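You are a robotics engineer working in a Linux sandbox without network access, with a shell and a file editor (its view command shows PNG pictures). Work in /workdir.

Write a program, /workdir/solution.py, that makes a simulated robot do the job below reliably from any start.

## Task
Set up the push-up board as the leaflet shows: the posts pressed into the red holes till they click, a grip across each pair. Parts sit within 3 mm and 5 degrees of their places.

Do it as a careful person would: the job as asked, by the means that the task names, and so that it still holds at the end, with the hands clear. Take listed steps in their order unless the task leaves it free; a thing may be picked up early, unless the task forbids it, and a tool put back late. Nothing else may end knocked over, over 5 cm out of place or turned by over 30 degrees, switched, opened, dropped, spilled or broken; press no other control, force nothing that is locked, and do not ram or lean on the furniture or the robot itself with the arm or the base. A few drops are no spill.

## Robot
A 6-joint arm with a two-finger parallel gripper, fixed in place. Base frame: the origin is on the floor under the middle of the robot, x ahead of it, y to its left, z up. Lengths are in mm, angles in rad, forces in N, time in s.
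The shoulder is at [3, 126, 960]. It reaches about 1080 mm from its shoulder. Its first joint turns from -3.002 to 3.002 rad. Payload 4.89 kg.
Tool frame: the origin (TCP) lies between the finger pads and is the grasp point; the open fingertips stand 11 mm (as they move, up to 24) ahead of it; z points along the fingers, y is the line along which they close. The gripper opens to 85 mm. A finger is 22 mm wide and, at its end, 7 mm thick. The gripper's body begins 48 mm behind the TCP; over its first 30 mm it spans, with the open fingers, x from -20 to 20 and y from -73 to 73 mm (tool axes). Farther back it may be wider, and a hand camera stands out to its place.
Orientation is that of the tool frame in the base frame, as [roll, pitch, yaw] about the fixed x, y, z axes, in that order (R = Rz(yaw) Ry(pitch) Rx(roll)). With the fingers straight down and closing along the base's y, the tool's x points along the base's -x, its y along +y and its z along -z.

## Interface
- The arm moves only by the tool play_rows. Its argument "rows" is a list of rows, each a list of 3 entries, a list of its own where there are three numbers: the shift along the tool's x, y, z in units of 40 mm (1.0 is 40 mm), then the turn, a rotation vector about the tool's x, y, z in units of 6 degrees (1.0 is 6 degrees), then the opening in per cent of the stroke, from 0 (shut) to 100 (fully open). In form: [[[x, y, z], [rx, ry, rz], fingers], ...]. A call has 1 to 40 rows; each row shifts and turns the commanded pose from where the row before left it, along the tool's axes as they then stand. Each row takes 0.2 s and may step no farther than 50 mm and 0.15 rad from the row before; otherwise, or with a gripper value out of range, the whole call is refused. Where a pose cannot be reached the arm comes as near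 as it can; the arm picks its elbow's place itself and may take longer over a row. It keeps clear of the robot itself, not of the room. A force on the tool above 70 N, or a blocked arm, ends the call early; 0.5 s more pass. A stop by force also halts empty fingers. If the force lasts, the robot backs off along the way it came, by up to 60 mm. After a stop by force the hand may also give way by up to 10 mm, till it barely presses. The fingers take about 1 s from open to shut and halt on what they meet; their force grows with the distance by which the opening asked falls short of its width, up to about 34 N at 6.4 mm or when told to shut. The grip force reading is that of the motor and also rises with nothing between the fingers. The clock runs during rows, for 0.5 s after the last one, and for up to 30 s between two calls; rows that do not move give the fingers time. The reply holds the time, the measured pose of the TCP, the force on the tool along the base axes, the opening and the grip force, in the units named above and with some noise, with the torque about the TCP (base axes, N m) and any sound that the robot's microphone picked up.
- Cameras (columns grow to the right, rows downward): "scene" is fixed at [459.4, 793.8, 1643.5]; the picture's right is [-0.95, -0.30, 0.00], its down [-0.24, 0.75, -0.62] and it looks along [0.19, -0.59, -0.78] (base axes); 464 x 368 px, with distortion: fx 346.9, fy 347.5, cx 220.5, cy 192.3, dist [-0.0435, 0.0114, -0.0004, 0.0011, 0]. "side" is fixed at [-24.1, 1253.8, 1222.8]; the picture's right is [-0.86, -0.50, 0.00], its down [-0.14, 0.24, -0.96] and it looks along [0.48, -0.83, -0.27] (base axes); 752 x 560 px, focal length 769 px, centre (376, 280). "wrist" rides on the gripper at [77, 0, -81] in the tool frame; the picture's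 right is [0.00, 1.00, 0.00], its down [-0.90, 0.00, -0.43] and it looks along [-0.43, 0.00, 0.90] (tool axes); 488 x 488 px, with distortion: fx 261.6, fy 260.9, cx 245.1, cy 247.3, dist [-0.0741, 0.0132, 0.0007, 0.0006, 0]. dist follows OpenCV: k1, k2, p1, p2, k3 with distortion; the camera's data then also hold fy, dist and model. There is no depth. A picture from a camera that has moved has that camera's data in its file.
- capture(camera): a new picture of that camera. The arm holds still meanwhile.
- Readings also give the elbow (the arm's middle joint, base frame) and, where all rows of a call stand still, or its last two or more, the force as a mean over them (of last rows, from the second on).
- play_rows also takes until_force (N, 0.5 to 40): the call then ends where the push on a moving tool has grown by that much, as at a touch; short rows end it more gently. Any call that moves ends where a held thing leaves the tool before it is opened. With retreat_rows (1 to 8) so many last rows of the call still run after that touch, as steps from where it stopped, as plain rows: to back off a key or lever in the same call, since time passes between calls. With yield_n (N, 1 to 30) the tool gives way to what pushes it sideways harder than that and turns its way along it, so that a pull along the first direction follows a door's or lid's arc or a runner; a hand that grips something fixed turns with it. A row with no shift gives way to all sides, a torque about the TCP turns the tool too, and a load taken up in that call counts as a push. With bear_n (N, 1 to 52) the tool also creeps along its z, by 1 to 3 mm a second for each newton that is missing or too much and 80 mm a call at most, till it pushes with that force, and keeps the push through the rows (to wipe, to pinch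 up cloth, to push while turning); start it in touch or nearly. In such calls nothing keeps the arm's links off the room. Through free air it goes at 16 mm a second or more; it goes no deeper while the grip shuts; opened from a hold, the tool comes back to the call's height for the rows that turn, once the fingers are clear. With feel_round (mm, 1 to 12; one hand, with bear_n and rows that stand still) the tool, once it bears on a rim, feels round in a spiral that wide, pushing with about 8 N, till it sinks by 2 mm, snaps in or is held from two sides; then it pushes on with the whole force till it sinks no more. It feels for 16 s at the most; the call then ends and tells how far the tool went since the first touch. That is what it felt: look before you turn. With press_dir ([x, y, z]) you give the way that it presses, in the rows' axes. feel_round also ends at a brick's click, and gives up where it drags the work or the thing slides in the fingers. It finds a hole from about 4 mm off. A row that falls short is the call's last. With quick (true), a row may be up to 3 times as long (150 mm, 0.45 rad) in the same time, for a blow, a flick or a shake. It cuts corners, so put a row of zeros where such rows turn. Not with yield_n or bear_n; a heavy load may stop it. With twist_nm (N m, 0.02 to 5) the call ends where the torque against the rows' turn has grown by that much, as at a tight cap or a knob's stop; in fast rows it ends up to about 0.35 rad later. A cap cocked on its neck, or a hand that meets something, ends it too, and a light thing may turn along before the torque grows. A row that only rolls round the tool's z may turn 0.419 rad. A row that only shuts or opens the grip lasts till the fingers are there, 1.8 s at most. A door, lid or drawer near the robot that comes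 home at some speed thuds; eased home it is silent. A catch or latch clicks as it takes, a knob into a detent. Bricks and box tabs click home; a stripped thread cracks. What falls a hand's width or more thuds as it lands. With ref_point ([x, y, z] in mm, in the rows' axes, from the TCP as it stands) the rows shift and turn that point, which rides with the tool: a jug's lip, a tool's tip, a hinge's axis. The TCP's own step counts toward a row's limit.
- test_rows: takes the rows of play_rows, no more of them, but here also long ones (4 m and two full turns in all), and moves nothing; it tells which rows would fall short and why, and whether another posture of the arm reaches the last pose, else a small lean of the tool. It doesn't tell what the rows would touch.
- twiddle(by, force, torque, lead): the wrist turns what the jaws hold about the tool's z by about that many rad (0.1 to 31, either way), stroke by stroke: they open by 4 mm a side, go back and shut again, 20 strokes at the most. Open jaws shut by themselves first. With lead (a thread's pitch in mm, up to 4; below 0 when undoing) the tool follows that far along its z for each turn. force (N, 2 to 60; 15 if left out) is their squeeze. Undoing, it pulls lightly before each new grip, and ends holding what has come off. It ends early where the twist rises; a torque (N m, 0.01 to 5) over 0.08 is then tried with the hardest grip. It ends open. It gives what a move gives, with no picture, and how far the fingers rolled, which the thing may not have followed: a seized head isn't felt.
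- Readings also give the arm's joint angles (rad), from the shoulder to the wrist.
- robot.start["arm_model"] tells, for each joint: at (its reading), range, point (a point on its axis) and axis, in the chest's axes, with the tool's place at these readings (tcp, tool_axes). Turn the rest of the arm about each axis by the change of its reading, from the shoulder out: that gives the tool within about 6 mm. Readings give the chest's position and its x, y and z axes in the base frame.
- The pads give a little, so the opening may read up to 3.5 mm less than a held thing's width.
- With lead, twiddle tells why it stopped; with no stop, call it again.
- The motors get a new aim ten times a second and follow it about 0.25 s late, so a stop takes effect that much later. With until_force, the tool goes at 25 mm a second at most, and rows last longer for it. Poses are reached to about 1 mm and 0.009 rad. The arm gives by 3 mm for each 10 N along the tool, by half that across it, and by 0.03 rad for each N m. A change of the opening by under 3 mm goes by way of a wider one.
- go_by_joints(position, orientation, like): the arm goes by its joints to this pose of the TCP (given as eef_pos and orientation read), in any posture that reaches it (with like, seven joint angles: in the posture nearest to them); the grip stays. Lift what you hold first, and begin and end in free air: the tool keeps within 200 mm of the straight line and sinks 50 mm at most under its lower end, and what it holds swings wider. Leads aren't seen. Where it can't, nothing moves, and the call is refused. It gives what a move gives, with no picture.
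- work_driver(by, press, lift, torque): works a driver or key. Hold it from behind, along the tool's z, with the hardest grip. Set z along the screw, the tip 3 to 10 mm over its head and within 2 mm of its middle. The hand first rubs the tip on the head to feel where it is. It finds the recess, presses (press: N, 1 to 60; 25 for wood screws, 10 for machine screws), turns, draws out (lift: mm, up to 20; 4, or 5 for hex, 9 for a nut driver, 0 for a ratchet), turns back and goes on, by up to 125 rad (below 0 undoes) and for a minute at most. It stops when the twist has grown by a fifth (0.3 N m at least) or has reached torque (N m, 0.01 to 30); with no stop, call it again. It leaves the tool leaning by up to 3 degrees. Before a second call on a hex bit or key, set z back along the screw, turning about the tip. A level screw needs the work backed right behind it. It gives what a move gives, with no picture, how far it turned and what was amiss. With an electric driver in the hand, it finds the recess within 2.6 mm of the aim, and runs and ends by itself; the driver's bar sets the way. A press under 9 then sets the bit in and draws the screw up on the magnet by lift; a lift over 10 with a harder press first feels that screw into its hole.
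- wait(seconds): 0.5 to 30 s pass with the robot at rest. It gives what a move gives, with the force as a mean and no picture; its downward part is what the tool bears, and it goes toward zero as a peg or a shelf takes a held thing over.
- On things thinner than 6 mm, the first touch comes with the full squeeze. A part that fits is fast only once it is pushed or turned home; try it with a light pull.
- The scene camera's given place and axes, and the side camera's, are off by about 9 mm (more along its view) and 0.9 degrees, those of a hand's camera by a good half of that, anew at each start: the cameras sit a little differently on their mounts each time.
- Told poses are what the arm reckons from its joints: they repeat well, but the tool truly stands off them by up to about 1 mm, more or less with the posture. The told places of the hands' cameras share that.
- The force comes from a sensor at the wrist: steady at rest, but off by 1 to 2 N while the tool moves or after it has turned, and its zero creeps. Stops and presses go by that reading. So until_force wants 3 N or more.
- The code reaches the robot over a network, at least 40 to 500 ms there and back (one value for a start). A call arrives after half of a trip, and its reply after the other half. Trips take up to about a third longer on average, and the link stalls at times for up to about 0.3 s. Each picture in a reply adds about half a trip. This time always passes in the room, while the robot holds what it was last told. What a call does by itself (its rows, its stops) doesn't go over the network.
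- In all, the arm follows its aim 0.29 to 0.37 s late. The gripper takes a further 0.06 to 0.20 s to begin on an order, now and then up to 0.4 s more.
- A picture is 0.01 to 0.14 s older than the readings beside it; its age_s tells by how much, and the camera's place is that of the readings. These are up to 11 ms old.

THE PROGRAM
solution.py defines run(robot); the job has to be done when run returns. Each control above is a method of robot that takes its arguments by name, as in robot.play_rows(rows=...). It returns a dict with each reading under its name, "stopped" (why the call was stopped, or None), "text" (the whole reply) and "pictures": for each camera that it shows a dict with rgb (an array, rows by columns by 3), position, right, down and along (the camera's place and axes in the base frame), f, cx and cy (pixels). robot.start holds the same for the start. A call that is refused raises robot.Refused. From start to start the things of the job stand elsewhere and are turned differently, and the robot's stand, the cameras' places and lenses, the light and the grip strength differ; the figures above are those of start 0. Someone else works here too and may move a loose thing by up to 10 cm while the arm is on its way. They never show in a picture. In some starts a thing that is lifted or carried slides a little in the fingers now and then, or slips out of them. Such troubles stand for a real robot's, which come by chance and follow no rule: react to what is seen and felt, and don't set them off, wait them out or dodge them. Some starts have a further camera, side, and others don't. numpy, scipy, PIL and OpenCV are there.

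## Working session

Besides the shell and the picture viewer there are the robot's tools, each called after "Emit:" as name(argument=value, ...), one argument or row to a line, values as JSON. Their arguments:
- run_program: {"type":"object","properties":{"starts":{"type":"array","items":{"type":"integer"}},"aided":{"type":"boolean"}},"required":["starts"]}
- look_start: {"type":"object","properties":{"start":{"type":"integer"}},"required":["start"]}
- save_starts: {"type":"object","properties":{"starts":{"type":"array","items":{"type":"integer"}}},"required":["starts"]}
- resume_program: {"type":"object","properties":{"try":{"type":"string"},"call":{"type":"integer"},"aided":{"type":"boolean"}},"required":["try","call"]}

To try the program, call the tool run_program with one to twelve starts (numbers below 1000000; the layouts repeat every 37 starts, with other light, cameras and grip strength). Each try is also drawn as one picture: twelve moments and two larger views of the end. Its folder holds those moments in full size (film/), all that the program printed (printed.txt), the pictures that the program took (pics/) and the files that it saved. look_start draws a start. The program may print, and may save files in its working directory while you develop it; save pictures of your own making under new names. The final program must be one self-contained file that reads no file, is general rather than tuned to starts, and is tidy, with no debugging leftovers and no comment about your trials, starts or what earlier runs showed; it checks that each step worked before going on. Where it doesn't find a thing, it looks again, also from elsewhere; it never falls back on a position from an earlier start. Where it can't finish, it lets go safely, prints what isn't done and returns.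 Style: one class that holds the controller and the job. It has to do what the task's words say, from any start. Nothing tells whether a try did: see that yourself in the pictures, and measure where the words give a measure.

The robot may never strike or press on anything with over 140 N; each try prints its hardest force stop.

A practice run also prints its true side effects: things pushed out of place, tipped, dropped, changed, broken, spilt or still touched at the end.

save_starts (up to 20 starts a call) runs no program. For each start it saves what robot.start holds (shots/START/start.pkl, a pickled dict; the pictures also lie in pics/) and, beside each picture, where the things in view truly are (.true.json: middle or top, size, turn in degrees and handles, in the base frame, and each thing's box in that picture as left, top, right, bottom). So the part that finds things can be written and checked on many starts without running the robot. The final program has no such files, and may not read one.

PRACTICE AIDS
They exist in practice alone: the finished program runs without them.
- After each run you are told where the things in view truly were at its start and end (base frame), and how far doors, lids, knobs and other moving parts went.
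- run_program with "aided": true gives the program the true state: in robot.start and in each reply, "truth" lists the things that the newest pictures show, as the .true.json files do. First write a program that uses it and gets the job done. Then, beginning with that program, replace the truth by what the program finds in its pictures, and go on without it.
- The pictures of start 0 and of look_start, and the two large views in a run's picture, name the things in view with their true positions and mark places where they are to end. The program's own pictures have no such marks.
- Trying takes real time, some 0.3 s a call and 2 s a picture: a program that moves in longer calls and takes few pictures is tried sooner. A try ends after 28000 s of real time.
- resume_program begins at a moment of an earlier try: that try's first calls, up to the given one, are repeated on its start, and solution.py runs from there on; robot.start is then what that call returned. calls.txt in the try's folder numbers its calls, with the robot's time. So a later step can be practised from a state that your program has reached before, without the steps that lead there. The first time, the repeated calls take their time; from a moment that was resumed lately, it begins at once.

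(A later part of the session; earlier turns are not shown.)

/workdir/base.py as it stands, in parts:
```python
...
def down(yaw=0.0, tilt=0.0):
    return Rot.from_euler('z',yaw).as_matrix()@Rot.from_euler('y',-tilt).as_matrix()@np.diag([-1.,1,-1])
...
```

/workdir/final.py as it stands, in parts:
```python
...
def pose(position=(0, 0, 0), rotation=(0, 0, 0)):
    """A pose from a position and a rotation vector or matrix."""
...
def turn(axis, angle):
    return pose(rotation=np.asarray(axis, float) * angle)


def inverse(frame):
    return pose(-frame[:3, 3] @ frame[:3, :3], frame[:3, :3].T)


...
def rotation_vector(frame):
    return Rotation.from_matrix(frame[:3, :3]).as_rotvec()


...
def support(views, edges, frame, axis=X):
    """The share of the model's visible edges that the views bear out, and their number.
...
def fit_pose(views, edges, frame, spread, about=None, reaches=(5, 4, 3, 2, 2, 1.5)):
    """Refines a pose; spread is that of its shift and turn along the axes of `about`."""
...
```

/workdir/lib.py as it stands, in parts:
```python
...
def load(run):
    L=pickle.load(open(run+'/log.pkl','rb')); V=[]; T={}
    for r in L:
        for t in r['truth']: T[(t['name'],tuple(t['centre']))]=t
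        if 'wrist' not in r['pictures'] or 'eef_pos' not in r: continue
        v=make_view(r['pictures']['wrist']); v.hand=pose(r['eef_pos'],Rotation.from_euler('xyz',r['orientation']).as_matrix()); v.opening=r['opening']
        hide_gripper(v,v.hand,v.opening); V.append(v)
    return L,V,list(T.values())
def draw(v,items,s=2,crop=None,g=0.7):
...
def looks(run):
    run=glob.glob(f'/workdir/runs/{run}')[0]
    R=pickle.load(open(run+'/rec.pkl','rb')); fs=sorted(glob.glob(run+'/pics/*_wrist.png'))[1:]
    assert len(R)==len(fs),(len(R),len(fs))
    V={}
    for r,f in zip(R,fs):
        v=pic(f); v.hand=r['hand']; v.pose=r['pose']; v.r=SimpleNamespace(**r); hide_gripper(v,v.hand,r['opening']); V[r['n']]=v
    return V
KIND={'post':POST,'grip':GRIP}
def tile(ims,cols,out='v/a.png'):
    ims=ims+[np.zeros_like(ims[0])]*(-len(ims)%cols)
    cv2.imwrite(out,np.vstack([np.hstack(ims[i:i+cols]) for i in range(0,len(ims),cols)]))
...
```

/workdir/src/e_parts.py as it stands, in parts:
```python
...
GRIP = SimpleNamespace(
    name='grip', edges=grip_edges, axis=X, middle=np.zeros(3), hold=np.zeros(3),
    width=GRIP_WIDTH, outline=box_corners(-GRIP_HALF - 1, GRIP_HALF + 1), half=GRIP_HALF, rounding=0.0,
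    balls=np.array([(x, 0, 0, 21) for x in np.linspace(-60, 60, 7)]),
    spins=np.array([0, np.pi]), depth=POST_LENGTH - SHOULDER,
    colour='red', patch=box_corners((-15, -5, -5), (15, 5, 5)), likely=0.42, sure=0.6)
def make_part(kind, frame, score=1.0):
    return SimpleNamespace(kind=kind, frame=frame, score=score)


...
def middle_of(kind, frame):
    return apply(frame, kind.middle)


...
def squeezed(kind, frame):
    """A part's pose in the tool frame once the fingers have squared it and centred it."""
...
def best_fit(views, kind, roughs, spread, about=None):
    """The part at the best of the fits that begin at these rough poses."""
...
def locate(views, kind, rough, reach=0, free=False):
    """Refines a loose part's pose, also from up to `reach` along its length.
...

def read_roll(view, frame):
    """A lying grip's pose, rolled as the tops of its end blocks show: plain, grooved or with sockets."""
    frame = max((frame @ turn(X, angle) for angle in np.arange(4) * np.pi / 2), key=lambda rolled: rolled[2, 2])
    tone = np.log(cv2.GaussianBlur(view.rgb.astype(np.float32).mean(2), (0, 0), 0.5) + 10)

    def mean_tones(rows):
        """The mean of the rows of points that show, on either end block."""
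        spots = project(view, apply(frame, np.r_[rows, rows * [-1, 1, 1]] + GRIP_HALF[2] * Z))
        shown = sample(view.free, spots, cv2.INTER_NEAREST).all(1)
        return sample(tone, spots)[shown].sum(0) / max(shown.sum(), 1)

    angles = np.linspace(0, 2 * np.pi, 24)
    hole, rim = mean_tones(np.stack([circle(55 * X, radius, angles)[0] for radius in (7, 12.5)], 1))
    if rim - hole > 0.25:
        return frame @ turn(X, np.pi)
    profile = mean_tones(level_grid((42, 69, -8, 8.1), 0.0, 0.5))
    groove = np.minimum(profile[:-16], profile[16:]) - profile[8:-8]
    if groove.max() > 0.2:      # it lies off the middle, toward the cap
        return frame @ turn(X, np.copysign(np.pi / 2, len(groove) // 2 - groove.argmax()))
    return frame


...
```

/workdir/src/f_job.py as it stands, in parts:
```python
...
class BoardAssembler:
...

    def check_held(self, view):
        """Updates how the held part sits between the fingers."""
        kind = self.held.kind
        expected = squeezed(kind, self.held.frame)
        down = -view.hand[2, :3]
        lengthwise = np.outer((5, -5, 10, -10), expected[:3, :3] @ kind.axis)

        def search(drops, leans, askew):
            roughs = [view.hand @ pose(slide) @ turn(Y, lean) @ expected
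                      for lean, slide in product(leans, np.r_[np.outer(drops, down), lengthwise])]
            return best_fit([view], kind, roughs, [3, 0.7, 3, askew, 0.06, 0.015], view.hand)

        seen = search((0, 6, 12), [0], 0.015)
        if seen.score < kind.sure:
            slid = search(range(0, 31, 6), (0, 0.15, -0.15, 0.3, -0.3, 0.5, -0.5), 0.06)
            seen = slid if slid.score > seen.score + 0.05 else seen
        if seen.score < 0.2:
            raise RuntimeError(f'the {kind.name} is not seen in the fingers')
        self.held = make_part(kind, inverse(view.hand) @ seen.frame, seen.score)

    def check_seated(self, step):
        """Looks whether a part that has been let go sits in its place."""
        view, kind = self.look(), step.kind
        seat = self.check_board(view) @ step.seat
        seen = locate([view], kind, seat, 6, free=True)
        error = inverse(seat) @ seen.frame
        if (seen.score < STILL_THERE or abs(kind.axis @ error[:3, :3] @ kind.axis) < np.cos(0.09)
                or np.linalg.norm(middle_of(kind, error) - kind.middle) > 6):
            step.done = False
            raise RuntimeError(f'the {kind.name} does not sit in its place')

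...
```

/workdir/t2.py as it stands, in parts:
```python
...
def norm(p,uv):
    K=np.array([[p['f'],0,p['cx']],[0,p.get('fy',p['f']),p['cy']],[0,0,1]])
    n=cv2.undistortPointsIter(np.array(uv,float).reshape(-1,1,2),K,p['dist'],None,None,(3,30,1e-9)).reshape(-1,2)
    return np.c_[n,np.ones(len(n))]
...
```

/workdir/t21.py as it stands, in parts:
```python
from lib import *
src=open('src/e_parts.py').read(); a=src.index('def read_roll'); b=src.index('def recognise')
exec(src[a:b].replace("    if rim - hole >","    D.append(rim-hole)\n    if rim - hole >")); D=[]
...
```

View /workdir/v/a.png

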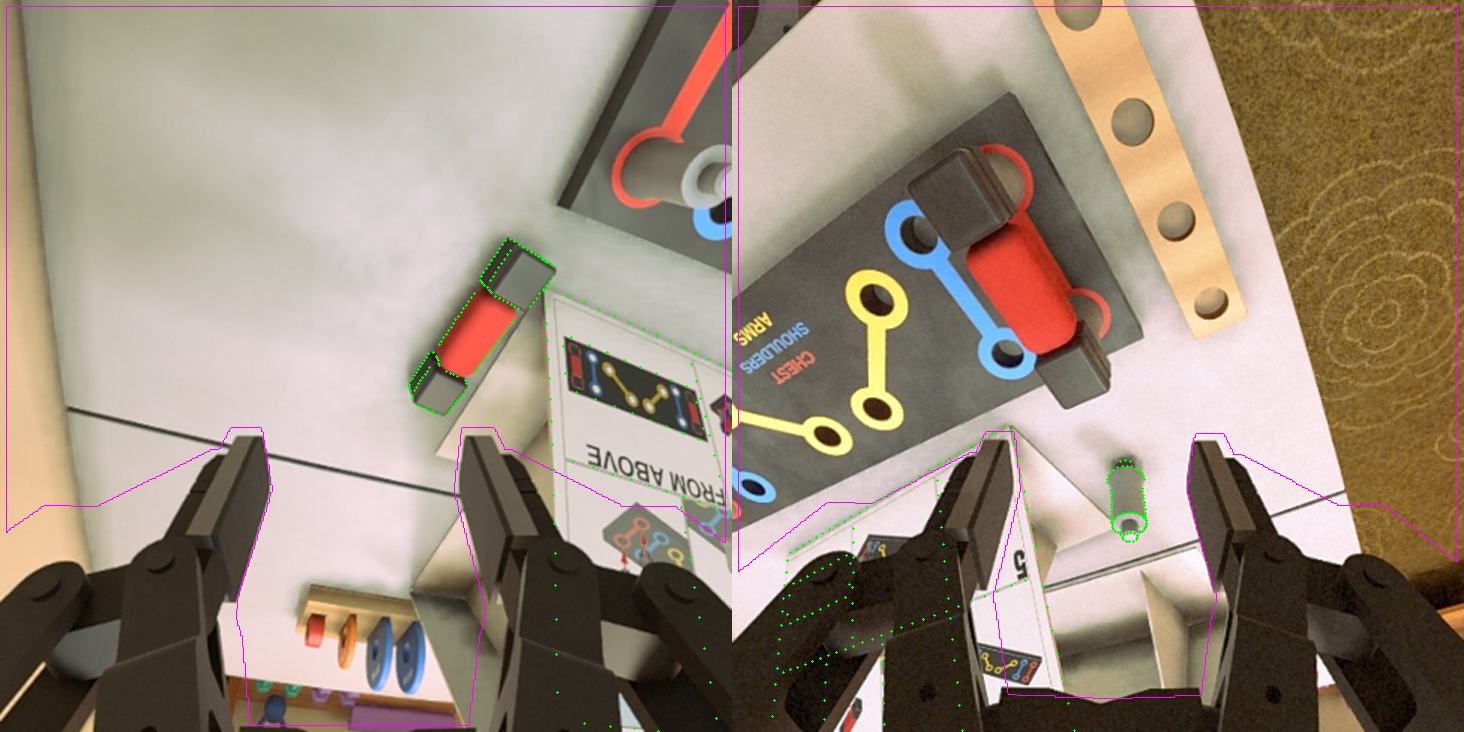

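```bash
cd /workdir && f() { awk -v a="#$2 " -v b="#$3 " 'index($0,a){p=1} p{print} index($0,b){exit}' runs/$1/dev.txt | sed 's/; the commanded pose.*//; s/stopped in row \([0-9]*\): the force.*/STOP\1/; s/{.until_force.: \([0-9]*\)}/uf\1/' | grep -v "capture $\|^route \[.*\] [0-9]*$" | cut -c1-165; }; f 015_start18 157 194 | grep -v "uf6"; echo; f 015_start20 124 141 | grep -v uf6; echo; f 015_start15 116 124; echo; f 015_start18 123 130
```

```text
check_part [0.0s] post [587.6 349.2 782.8] ax[-0. -0.  1.] s0.62
  #158 t365.3 n2  [587.4, 348.4, 799.4] F[0.3, -0.2, 0.1] w35.5 g31.8
take [0.4s] held post [-0.5  0.  16.6] ax[ 0.01  0.   -1.  ] s1.00
  #159 t367.2 n5  [587.3, 348.6, 844.2] F[-0.4, -0.7, -1.7] w31.9 g31.9
route [0.0s] [742. 240. 844.] [676. -91. 846.]
  #165 capture [('post', 661, -86, 805, 41)]
check_held [0.8s] post [ 9.   0.8 43.9] ax[-0.52 -0.02 -0.86] s0.32
check_board [0.0s] d[1.  2.6 0.1] [ 0.87 70.  ]
  #166 t395.3 n4  [662.6, -85.2, 871.5] F[-0.4, -0.3, -0.1] w31.9 g31.4
  #167 capture [('post', 670, -87, 828, 10)]
check_held [0.9s] post [13.4  1.5 45.1] ax[-0.67 -0.03 -0.74] s0.55
check_board [0.0s] d[1.  2.5 0.5] [  0.91 123.  ]
  #168 t397.7 n2  [658.4, -83.1, 873.2] F[0.0, -1.4, 0.5] w31.9 g31.9
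  #169 capture [('post', 673, -88, 832, 1)]
check_held [0.1s] post [12.7  1.5 46.9] ax[-0.68 -0.03 -0.73] s0.63
check_board [0.0s] d[0.8 2.5 0.6] [  0.9 115. ]
line_up [2.0s] home [655.  -83.1 833.4]
  #170 t399.4 n2  [655.1, -82.9, 856.4] F[-0.6, -1.1, 0.8] w31.9 g31.5
  #171 t401.1 n8 uf12 [655.6, -82.8, 848.8] F[0.4, 0.1, 0.9] w31.9 g31.4 STOP5
  #172 t402.4 n2  [654.3, -83.6, 861.1] F[0.3, 0.0, -0.6] w31.9 g31.9
!! near right post: the post stopped 15 mm short of its seat 
  #173 t403.4 n1  [654.3, -83.7, 861.0] F[0.5, 0.1, -0.8] w31.9 g31.9
  #174 t404.9 n3  [654.4, -83.7, 876.2] F[0.6, 0.0, -1.4] w31.9 g32.4
  #175 capture [('post', 669, -88, 835, 1)]
check_held [0.1s] post [12.8  1.5 47.1] ax[-0.7  -0.02 -0.71] s0.60
route [0.0s] [653. -85. 872.]
  #177 capture [('post', 669, -90, 832, 3)]
check_held [0.1s] post [12.8  1.4 47.3] ax[-0.7  -0.02 -0.71] s0.60
check_board [0.0s] d[0.7 2.2 0.4] [  0.9 116. ]
line_up [0.1s] home [653.4 -82.9 832.8]
  #178 t408.2 n2  [653.1, -82.5, 856.5] F[-0.6, -0.6, 0.6] w31.9 g31.6
  #179 t410.0 n9 uf12 [653.4, -83.0, 848.5] F[0.1, -0.2, 0.8] w31.9 g31.2 STOP6
  #180 t427.5 n3 {'bear_n': 10, 'feel_round': 4, 'press_dir': [0.706825181105366, 0.022344555107457836, 0.7070352779122242]} [653.6, -83.1, 848.1] F[-1.8, 0.7, 9.1] 
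  #181 t428.9 n6 uf12 [654.4, -82.8, 848.0] F[1.0, -0.2, 2.2] w31.9 g31.9 STOP4
  #182 t430.2 n2  [653.6, -83.2, 859.9] F[0.3, 0.3, -0.5] w31.9 g31.8
!! near right post: the post stopped 15 mm short of its seat 
  #183 t431.2 n1  [653.5, -83.2, 860.3] F[0.7, 0.2, -0.5] w31.9 g31.9
  #184 t432.7 n3  [653.7, -83.2, 875.1] F[0.7, -0.5, -0.8] w31.9 g31.6
  #185 capture [('post', 667, -88, 835, 3)]
check_held [0.1s] post [14.4  1.1 44.7] ax[-0.76 -0.01 -0.65] s0.57
route [0.0s] [652. -85. 870.]
  #187 capture [('post', 669, -91, 831, 2)]
check_held [0.1s] post [14.9  1.2 44.3] ax[-0.77 -0.02 -0.64] s0.63
check_board [0.0s] d[1.  2.5 0.8] [  0.9 114. ]
line_up [0.2s] home [653.4 -82.8 830.5]
  #188 t435.8 n2  [653.4, -82.4, 854.2] F[0.3, 0.5, 0.7] w31.9 g31.6
  #189 t437.7 n9 uf12 [653.6, -82.5, 846.8] F[0.0, -0.4, 1.1] w31.9 g31.4 STOP6
  #190 t448.5 n3 {'bear_n': 10, 'feel_round': 4, 'press_dir': [0.7707388788989692, 0.014393710520159933, 0.6369885412242686]} [657.6, -85.0, 828.6] F[0.2, 0.3, 0.8] 
  #191 t449.9 n2 uf12 [657.8, -85.0, 828.6] F[0.6, -0.3, 1.1] w31.9 g31.5 STOP2
  #192 t451.4 n2  [657.8, -85.0, 828.4] F[0.0, -0.5, -0.6] w44.9 g0.1
  #193 t453.2 n5  [627.9, -77.0, 882.3] F[0.0, -0.1, -0.9] w44.9 g0.1
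  #194 capture [('post', 674, -90, 790, 0), ('post', 784, -90, 790, 0), ('oard', 729, 153, 752, 0)]

  #127 capture [('grip', 682, -41, 873, 0)]
check_held [0.2s] grip [-4.8  0.5 12.7] ax[-1.    0.01 -0.01] s0.65
check_board [0.0s] d[-0.6  0.2  0.1] [  0.87 104.  ]
  #128 t311.9 n1  [675.2, -41.9, 886.0] F[1.2, -0.7, -0.1] w34.1 g38.0
  #129 capture [('grip', 676, -42, 876, 1)]
check_held [0.2s] grip [-5.   0.5 13.8] ax[-1.    0.01 -0.03] s0.68
check_board [0.0s] d[-0.6 -0.  -0. ] [ 0.88 99.  ]
line_up [0.6s] home [675.2 -42.2 850.9]
  #130 t313.5 n2  [674.6, -41.5, 869.6] F[0.9, -0.8, 0.4] w34.1 g37.3
  #131 t315.1 n7 uf8 [675.8, -42.4, 862.3] F[1.3, -0.1, -0.7] w34.1 g37.6 STOP5
  #132 t316.3 n2  [675.0, -41.7, 875.6] F[0.0, -0.1, -1.5] w34.1 g37.8
!! right grip: the grip stopped 11 mm short of its seat 
  #133 t317.2 n1  [674.9, -41.6, 875.4] F[0.0, 0.2, -1.5] w34.1 g37.2
  #134 t318.6 n3  [674.9, -41.3, 889.7] F[-0.1, 0.3, -1.4] w34.1 g38.0
  #135 capture [('grip', 675, -41, 880, 2), ('post', 623, -43, 790, 0), ('post', 733, -43, 790, 0)]
check_held [0.2s] grip [-4.8  0.6 13.7] ax[-1.    0.01 -0.04] s0.66
route [0.0s] [676. -42. 887.]
  #137 capture [('grip', 676, -42, 877, 2)]
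check_held [0.2s] grip [-4.9  0.6 13.7] ax[-1.    0.01 -0.04] s0.65
check_board [0.0s] d[-1.6 -0.1  0.2] [ 0.9 95. ]
line_up [0.2s] home [674.3 -42.3 851.1]
  #138 t321.5 n2  [674.2, -42.4, 869.2] F[-0.3, -0.3, 0.1] w34.1 g37.8
  #139 t323.1 n6 uf8 [675.0, -42.9, 862.8] F[1.5, -0.2, -0.6] w34.1 g38.2 STOP5
  #140 t327.9 n3 {'bear_n': 10, 'feel_round': 4, 'press_dir': [-0.034992854604336196, -0.0005922905918517232, 0.9993873870119104]} [677.1, -43.0, 846.0] F[0.5, -0.1,
  #141 t328.8 n1 uf12 [677.6, -42.8, 846.0] F[-1.9, 1.0, 6.7] w34.1 g38.0

check_part [0.1s] grip [ 465.7 -221.2  757.2] ax[0.33 0.94 0.  ] s0.72
  #117 t318.5 n2  [465.8, -221.8, 767.9] F[0.5, -0.2, 0.9] w33.9 g21.9
take [0.4s] held grip [ 0.6  0.  10.7] ax[ 1.    0.   -0.01] s1.00
  #118 t320.3 n5  [465.2, -221.3, 813.1] F[0.4, 0.0, -1.2] w33.9 g21.8
route [0.2s] [ 578. -223.  813.] [ 578. -223.  884.] [582. -92. 884.]
  #119 t324.4 n5 uf6 [546.0, -222.7, 812.8] F[0.3, 1.4, 0.3] w0.0 g13.4
!! right grip: the grip has slid in the fingers 
  #120 t325.2 n1  [545.8, -222.6, 812.7] F[0.5, 1.4, 0.6] w0.0 g16.8 stopped in row 1: the held thing left the tool
  #121 t327.0 n2  [545.9, -222.7, 812.7] F[0.1, 1.2, 0.7] w44.4 g0.0
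  #122 t328.1 n2  [545.7, -222.0, 842.9] F[1.0, 1.6, 0.7] w44.4 g0.1
  #123 t329.7 n4  [545.5, -221.9, 892.6] F[0.5, 1.6, 0.6] w44.4 g0.0
  #124 capture [('grip', 541, -217, 757, 0)]

  #123 t277.5 n5 uf6 [775.5, 58.5, 818.9] F[-0.2, 0.2, -0.6] w34.0 g31.0
  #124 t283.2 n5 uf6 [760.0, 177.8, 841.0] F[0.2, 0.2, -1.3] w34.0 g32.4
  #125 t289.0 n5 uf6 [744.4, 298.0, 863.0] F[0.6, -0.1, 0.0] w34.0 g32.2
  #126 t293.1 n4 uf6 [734.9, 369.7, 876.3] F[0.0, 0.7, -1.2] w34.0 g31.6 STOP4
!! left grip: STOP4
  #127 t294.2 n1  [735.3, 368.9, 875.9] F[-0.6, 0.4, -1.2] w34.0 g31.7
  #128 t295.6 n3  [735.2, 368.7, 890.7] F[-0.4, 0.4, -2.6] w34.0 g31.7
  #129 capture [('grip', 733, 369, 857, 1), ('post', 674, 396, 790, 0), ('post', 784, 396, 790, 0), ('oard', 730, 153, 752, 0)]
check_held [1.9s] grip [ 0.4  1.5 34.2] ax[-1.   -0.   -0.01] s0.78
route [0.0s] [732. 394. 907.]
  #130 t300.0 n2 uf6 [731.3, 393.8, 907.4] F[-0.4, -0.2, 0.7] w34.0 g31.6
```

```bash
cd /workdir && cat > heldset.py <<'EOF'
from lib import *
import re,ast,sys
out=[]
for d in sorted(sum([glob.glob(f'runs/{a}*') for a in sys.argv[1:]],[])):
    try: V=looks(d[5:])
    except Exception as e: print(d,e); continue
    known=[]; first=None
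    for l in open(d+'/dev.txt'):
        if l.startswith('take'): first=None
        m=re.match(r'  #(\d+) capture ?(.*)',l)
        if not m: continue
        n=int(m.group(1)); new=ast.literal_eval(m.group(2)) if m.group(2).strip() else []
        known=new+known
        v=V.get(n)
        if v is None or not v.r.held: continue
        name,f=v.r.held; kind=KIND[name]
        isfirst=first is None
        if isfirst: first=f
        c=middle_of(kind,v.hand@f)
        cand=[t for t in new if t[0]==name and np.linalg.norm(np.array(t[1:4])-c)<40]
        if not cand: continue
        t=min(cand,key=lambda t:np.linalg.norm(np.array(t[1:4])-c))
        v.colours=None
        out.append(SimpleNamespace(run=d[5:],n=n,v=v,kind=name,prev=f,first=first,truth=np.array(t[1:4],float),tilt=t[4],isfirst=isfirst))
pickle.dump(out,open('/tmp/held.pkl','wb')); print(len(out))
EOF
python3 heldset.py 011 015; cat > t23.py <<'EOF'
from lib import *
H=[h for h in pickle.load(open('/tmp/held.pkl','rb')) if h.isfirst]
def err(h,f): return (middle_of(KIND[h.kind],f)-h.truth)@h.v.hand[:3,:3]
rows={'post':[],'grip':[]}
for h in H:
    kind=KIND[h.kind]; v=h.v; e=squeezed(kind,h.prev); down=-v.hand[2,:3]
    L=np.outer((5,-5,10,-10),e[:3,:3]@kind.axis)
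    cur=best_fit([v],kind,[v.hand@pose(s)@e for s in np.r_[np.outer((0,6,12),down),L]],[3,.7,3,.015,.06,.015],v.hand)
    about=pose((v.hand@pose(12*Z))[:3,3],(v.hand@turn(Y,np.arctan2(down[0],down[2])))[:3,:3])
    con=best_fit([v],kind,[v.hand@pose(s)@e for s in np.outer((0,6,12,18,24),down)],[0,.7,3,.015,.06,.015],about)
    con2=best_fit([v],kind,[v.hand@pose(s)@e for s in np.outer((0,6,12,18,24),down)],[0,.7,3,.005,.005,.015],about)
    s0=support([v],kind.edges,v.hand@e,kind.axis)[0]
    def tl(f): return np.degrees(np.arcsin(abs(f[2,0])) if kind is GRIP else np.arccos(f[2,2]))
    r=np.r_[err(h,v.hand@e),s0,err(h,cur.frame),cur.score,tl(cur.frame),err(h,con.frame),con.score,tl(con.frame),err(h,con2.frame),con2.score,h.tilt]
    rows[h.kind].append(r)
    if np.abs(r[[0,4,9,14]]).max()>2.2 or abs(r[2])>4: print(h.run,h.n,h.kind,' '.join(f'{x:.1f}' if i not in (3,7,12,17) else f's{x:.2f}|' for i,x in enumerate(r)))
for k,r in rows.items():
    r=np.array(r); r=r[(np.abs(r[:,2])<4)&(r[:,-1]<3)]; print(k,len(r)); print(r.mean(0).round(2)); print(r.std(0).round(2))
EOF
python3 t23.py
```

```text
151
011_start0 48 grip -0.8 0.2 -4.2 s0.44| -0.7 -0.6 -0.3 s0.73| 0.0 -0.8 -0.5 0.0 s0.68| 0.1 -0.8 -0.6 -0.0 s0.68| 1.0
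011_start5 35 post -2.3 -0.4 -2.2 s0.24| -2.5 -0.5 1.7 s0.45| 0.5 -2.2 -0.6 1.4 s0.44| 0.4 -2.3 -0.7 1.4 s0.44| 0.0
011_start5 50 grip -2.7 0.5 -0.4 s0.44| -3.5 0.1 0.3 s0.75| 0.3 -2.7 0.1 0.1 s0.68| 0.3 -2.7 0.1 -0.0 s0.66| 0.0
011_start5 63 post -1.7 0.1 -4.5 s0.17| -3.1 -0.2 1.6 s0.55| 0.8 -1.9 -0.1 -0.0 s0.47| 1.3 -1.7 -0.4 -0.0 s0.44| 1.0
011_start5 78 post -2.2 -0.3 1.1 s0.45| -2.4 -0.6 1.1 s0.51| 0.1 -2.2 -0.6 0.8 s0.49| 0.1 -2.2 -0.6 0.7 s0.49| 0.0
011_start5 91 grip -1.7 -0.2 0.9 s0.50| -2.3 -0.6 0.2 s0.69| 0.5 -1.7 -0.5 -0.1 s0.61| 1.0 -1.7 -0.7 -0.5 s0.63| 0.0
011_start9 34 post 0.9 -1.9 -21.9 s0.09| 2.3 -1.1 -10.5 s0.18| 2.0 0.9 -2.0 1.4 s0.26| 0.6 0.8 -1.9 1.7 s0.22| 6.0
011_start9 88 post -0.1 0.4 -19.1 s0.14| 0.7 0.5 -4.9 s0.30| 2.8 -0.4 0.5 2.4 s0.50| 0.6 -0.1 0.5 1.6 s0.52| 0.0
015_start1 75 grip 0.1 -0.6 -4.6 s0.40| -0.7 0.0 -2.8 s0.75| 0.4 0.1 0.1 -2.0 s0.71| 0.3 0.1 0.1 -1.9 s0.70| 0.0
015_start1 108 post -9.0 -0.3 -11.3 s0.15| -0.6 0.0 -1.9 s0.56| 5.6 -0.9 0.0 -1.3 s0.53| 6.1 0.4 0.1 2.0 s0.35| 6.0
015_start15 50 post -3.4 -1.3 -1.7 s0.22| -3.3 -0.3 1.7 s0.46| 0.4 -3.3 -0.4 0.4 s0.41| 1.5 -3.4 -0.7 -0.1 s0.38| 0.0
015_start15 90 post -2.2 -0.2 0.6 s0.27| -1.9 0.7 0.5 s0.50| 0.3 -2.2 0.8 1.0 s0.51| 0.1 -2.2 0.8 1.0 s0.51| 0.0
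015_start18 23 post -2.6 -0.4 1.5 s0.26| -2.1 0.8 1.8 s0.58| 0.5 -2.6 0.7 2.3 s0.55| 0.6 -2.6 0.6 2.3 s0.47| 0.0
015_start18 37 post -2.9 -0.5 1.3 s0.30| -2.1 0.7 1.3 s0.56| 0.3 -2.9 0.6 2.0 s0.48| 0.3 -2.9 0.5 2.0 s0.46| 0.0
015_start18 129 grip -2.2 -0.4 -25.0 s0.17| -1.9 -0.3 -10.9 s0.48| 3.8 -2.2 0.9 0.1 s0.65| 0.2 -2.1 0.9 -0.3 s0.66| 1.0
015_start18 148 post -2.3 0.3 -0.7 s0.26| -1.4 1.2 -0.5 s0.49| 0.4 -1.9 1.2 0.5 s0.49| 1.0 -2.1 1.0 0.1 s0.42| 0.0
015_start18 165 post -16.2 -0.6 -23.8 s0.08| -16.3 0.1 -13.6 s0.24| 1.3 -16.0 -0.1 -5.7 s0.21| 1.3 -16.3 -0.9 -6.1 s0.24| 41.0
015_start18 204 grip -2.9 -0.3 0.1 s0.40| -2.2 1.1 -0.3 s0.73| 0.3 -2.9 1.0 0.5 s0.69| 0.1 -2.9 1.0 0.5 s0.70| 0.0
015_start20 24 post -2.5 -0.7 1.5 s0.24| -1.3 0.5 1.0 s0.49| 0.8 -2.4 0.4 2.2 s0.50| 1.5 -2.5 0.2 2.0 s0.37| 0.0
015_start20 127 grip 1.4 -0.4 0.3 s0.32| -3.5 0.1 2.7 s0.65| 0.5 1.5 0.2 0.5 s0.44| 0.1 1.4 0.1 0.6 s0.49| 0.0
015_start6 24 post 2.7 0.4 -24.7 s0.08| 2.2 0.2 -12.3 s0.23| 0.6 1.6 0.3 1.0 s0.31| 2.3 2.7 0.1 -12.7 s0.26| 9.0
015_start6 86 grip -0.2 0.0 -5.1 s0.44| -0.9 1.0 0.4 s0.78| 0.3 -0.2 0.9 0.3 s0.70| 0.6 -0.2 0.8 -0.1 s0.66| 0.0
015_start9 143 post 0.3 -2.5 -19.6 s0.09| 1.7 -2.7 -15.5 s0.19| 1.3 0.8 -2.6 3.3 s0.21| 0.9 0.3 -2.5 3.1 s0.18| 7.0
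post 68
[-0.74 -0.02  0.86  0.36 -0.72  0.11  1.22  0.51  0.62 -0.69  0.13  1.16  0.5   0.5  -0.71  0.12  1.06  0.48  0.31]
[1.05 0.51 1.18 0.08 1.   0.67 0.86 0.07 0.46 1.04 0.64 0.89 0.06 0.33 1.05 0.62 0.9  0.06 0.46]
grip 30
[-0.65 -0.02 -0.34  0.46 -0.85  0.13  0.12  0.74  0.36 -0.64  0.1   0.02  0.69  0.28 -0.64  0.11 -0.03  0.69  0.13]
[1.12 0.37 1.22 0.1  1.16 0.65 0.89 0.03 0.29 1.13 0.61 0.88 0.06 0.25 1.13 0.62 0.88 0.06 0.34]
```

```bash
cd /workdir && cat > t24.py <<'EOF'
from lib import *
V=looks('015_start20'); ims=[]
for k in (120,127):
    k=min(V,key=lambda n:abs(n-k)); v=V[k]; r=v.r
    print(k,v.hand[:3,3].round(1),v.hand[:3,0].round(2),(inverse(v.told)@v.pose)[:3,3].round(1),np.degrees(rotation_vector(inverse(v.told)@v.pose)).round(2))
    if r.held:
        e=v.hand@r.held[1]; fits=[e,v.hand@V[129].r.held[1]]
    else: fits=[locate([v],GRIP,[f for n,f in r.loose if n=='grip'][0],6).frame]
    for f in fits:
        print(f[:3,3].round(1)); ims.append(draw(v,[(grip_edges,f)],2,(145,90,200,400),0.55))
tile(ims,3)
EOF
python3 t24.py; grep -n "#11[7-9] \|#12[0-2] " -A1 runs/015_start20/dev.txt | cut -c1-150
```

```text
119 [ 616.1 -171.6  860.8] [-0.11  0.99  0.01] [3.1 6.4 2.6] [-0.35 -0.44 -0.22]
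[ 617.7 -172.7  756.7]
127 [680.6 -41.3 882.9] [-1. -0. -0.] [3.1 6.4 2.6] [-0.35 -0.44 -0.22]
[680.6 -41.4 872.7]
[685.5 -40.9 870.3]
198:  #117 capture [('post', 624, -43, 790, 0)]
199-check_board [0.0s] d[-0.5 -0.2  0.3] [  0.89 101.  ]
--
204:  #118 t290.8 n13  [617.0, -172.5, 861.1] F[-1.4, 2.3, -1.2] w56.4 g0.1
205:  #119 capture 
206-check_part [0.1s] grip [ 617.7 -172.7  756.7] ax[ 0.11 -0.99 -0.  ] s0.85
207:  #120 t295.6 n12 {'until_force': 8} [618.0, -172.7, 767.0] F[-0.1, 0.2, -0.2] w56.4 g0.0
208:  #121 capture 
209-check_part [0.1s] grip [ 617.8 -172.6  757. ] ax[ 0.11 -0.99 -0.  ] s0.74
210:  #122 t297.6 n2  [618.0, -172.7, 767.2] F[0.5, 0.6, -0.4] w34.1 g38.1
211-take [0.4s] held grip [ 0.1  0.  10.2] ax[-1.  0.  0.] s1.00
```

View /workdir/v/a.png

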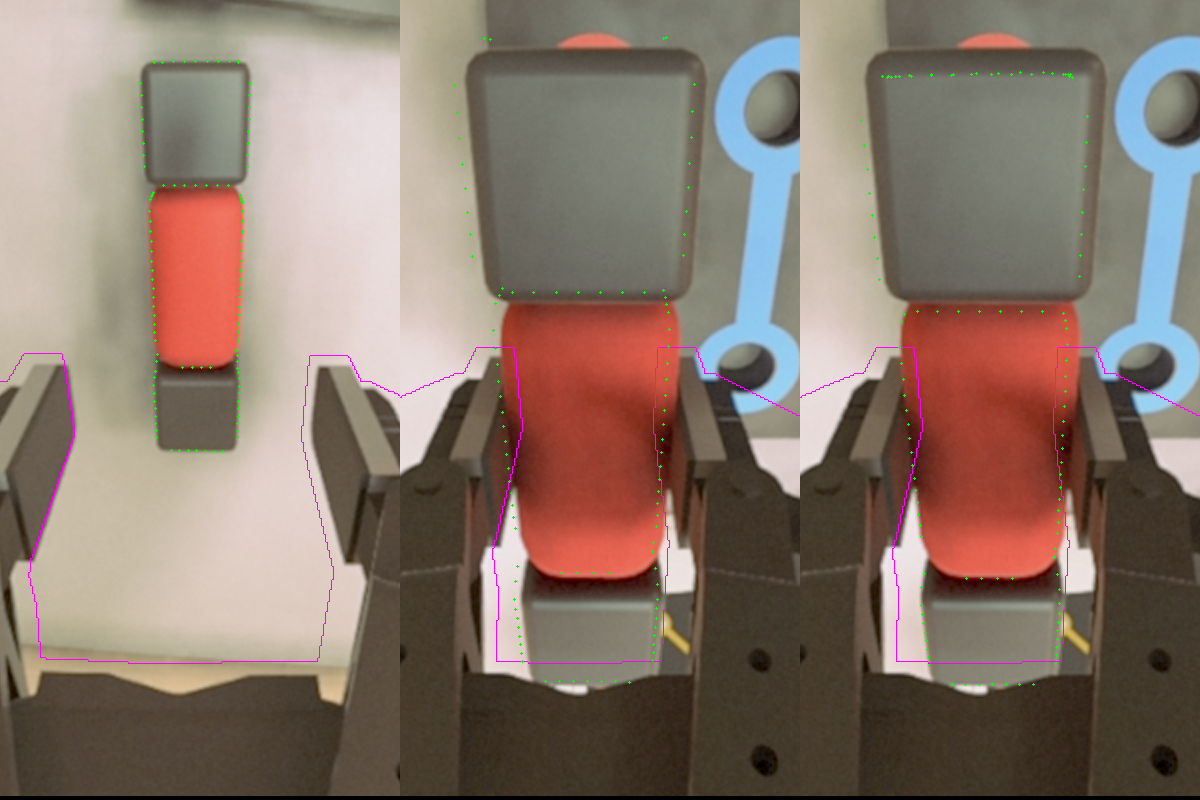

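```bash
cd /workdir && python3 - <<'EOF'
s=open('src/f_job.py').read()
a=s.index('    def check_held'); b=s.index('    def check_seated')
s=s[:a]+'''    def check_held(self, view):
        """Updates how the held part sits between the fingers."""
        kind = self.held.kind
        seen = locate_held(view, kind, squeezed(kind, self.held.frame))
        if seen.score < 0.2:
            raise RuntimeError(f'the {kind.name} is not seen in the fingers')
        self.held = make_part(kind, inverse(view.hand) @ seen.frame, seen.score)
        self.held_width = self.reading['opening']

'''+s[b:]
open('src/f_job.py','w').write(s)
s=open('src/e_parts.py').read()
s=s.replace('def read_roll','''def locate_held(view, kind, expected):
    """A part in the fingers: as expected or sunk straight down, or else slid and swung in any way."""
    down = -view.hand[2, :3]
    pads = view.hand @ pose(12 * Z, np.arctan2(down[0], down[2]) * Y)
    part = inverse(pads) @ view.hand @ expected
    drops = np.outer(range(0, 31, 6), Z)
    seen = best_fit([view], kind, [pads @ pose(drop + side * Y) @ part for drop in drops for side in (-1, 1)],
                    [0, 1, 3, 0.015, 0.06, 0.015], pads)
    frame = fit_pose([view], kind.edges, seen.frame, [1, 1, 1, 0.015, 0.03, 0.015], pads, (2, 1.5))
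    seen = make_part(kind, frame, support([view], kind.edges, frame, kind.axis)[0])
    if seen.score > kind.sure:
        return seen
    slides = np.r_[drops, np.outer((6, -6, 12, -12), X)]
    swings = (0, 0.15, -0.15, 0.3, -0.3, 0.5, -0.5, 0.7, -0.7)
    slid = best_fit([view], kind, [pads @ turn(Y, swing) @ pose(slide) @ part for slide in slides for swing in swings],
                    [3, 1, 3, 0.06, 0.06, 0.015], pads)
    return slid if slid.score > seen.score + 0.1 else seen


def read_roll''')
open('src/e_parts.py','w').write(s)
EOF
cat > t23.py <<'EOF'
from lib import *
H=pickle.load(open('/tmp/held.pkl','rb'))
def err(h,f): return (middle_of(KIND[h.kind],f)-h.truth)@h.v.hand[:3,:3]
rows={'post':[],'grip':[]}; t=time.time()
for h in H:
    kind=KIND[h.kind]; v=h.v
    if h.isfirst: prev=h.prev
    p=locate_held(v,kind,squeezed(kind,prev)); prev=inverse(v.hand)@p.frame
    tl=np.degrees(np.arcsin(abs(p.frame[2,0])) if kind is GRIP else np.arccos(p.frame[2,2]))
    r=np.r_[err(h,p.frame),p.score,tl,h.tilt%90]; rows[h.kind].append(r)
    if abs(r[0]+.7)>2.3 or abs(r[2])>3.5 or abs(r[1])>2 or abs(r[4]-r[5])>3 or p.score<.4: print(h.run,h.n,h.kind,r.round(2))
for k,r in rows.items():
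    r=np.array(r); r=r[(r[:,-1]<3)]; print(k,len(r)); print(r.mean(0).round(2)); print(r.std(0).round(2))
print(time.time()-t)
EOF
python3 t23.py
```

```text
011_start10 63 post [ 1.65 -0.95  2.11  0.51  1.06  1.  ]
011_start10 109 grip [ 1.98 -0.1   0.8   0.75  0.46  0.  ]
011_start9 39 post [ 0.05 -3.64  0.98  0.39 12.15 13.  ]
015_start15 50 post [-3.42 -0.28  1.45  0.51  1.85  0.  ]
015_start18 165 post [ 0.94  0.62 -3.69  0.43 41.05 41.  ]
015_start18 167 post [ 0.81 -0.34 -2.68  0.37  7.7  10.  ]
015_start18 175 post [-0.68 -0.27 -1.38  0.58  4.62  1.  ]
015_start18 177 post [-1.18  0.28 -0.92  0.6   6.44  3.  ]
015_start18 185 post [-1.14  2.16  0.    0.5   3.04  3.  ]
015_start18 187 post [-0.83  0.81 -0.56  0.53  5.87  2.  ]
015_start9 143 post [-0.88 -0.21  4.16  0.33  2.81  7.  ]
015_start9 146 post [-1.39 -0.34  2.83  0.33  4.15  3.  ]
015_start9 148 post [-1.74 -2.84  0.27  0.32 10.99 15.  ]
015_start9 150 post [-0.78 -0.63  1.76  0.41  0.77  4.  ]
post 81
[-0.73  0.13  1.06  0.51  0.73  0.38]
[0.99 0.73 1.04 0.06 0.89 0.53]
grip 50
[-0.64  0.24 -0.16  0.71  0.36  0.32]
[1.02 0.75 0.82 0.05 0.36 0.58]
60.72048902511597
```

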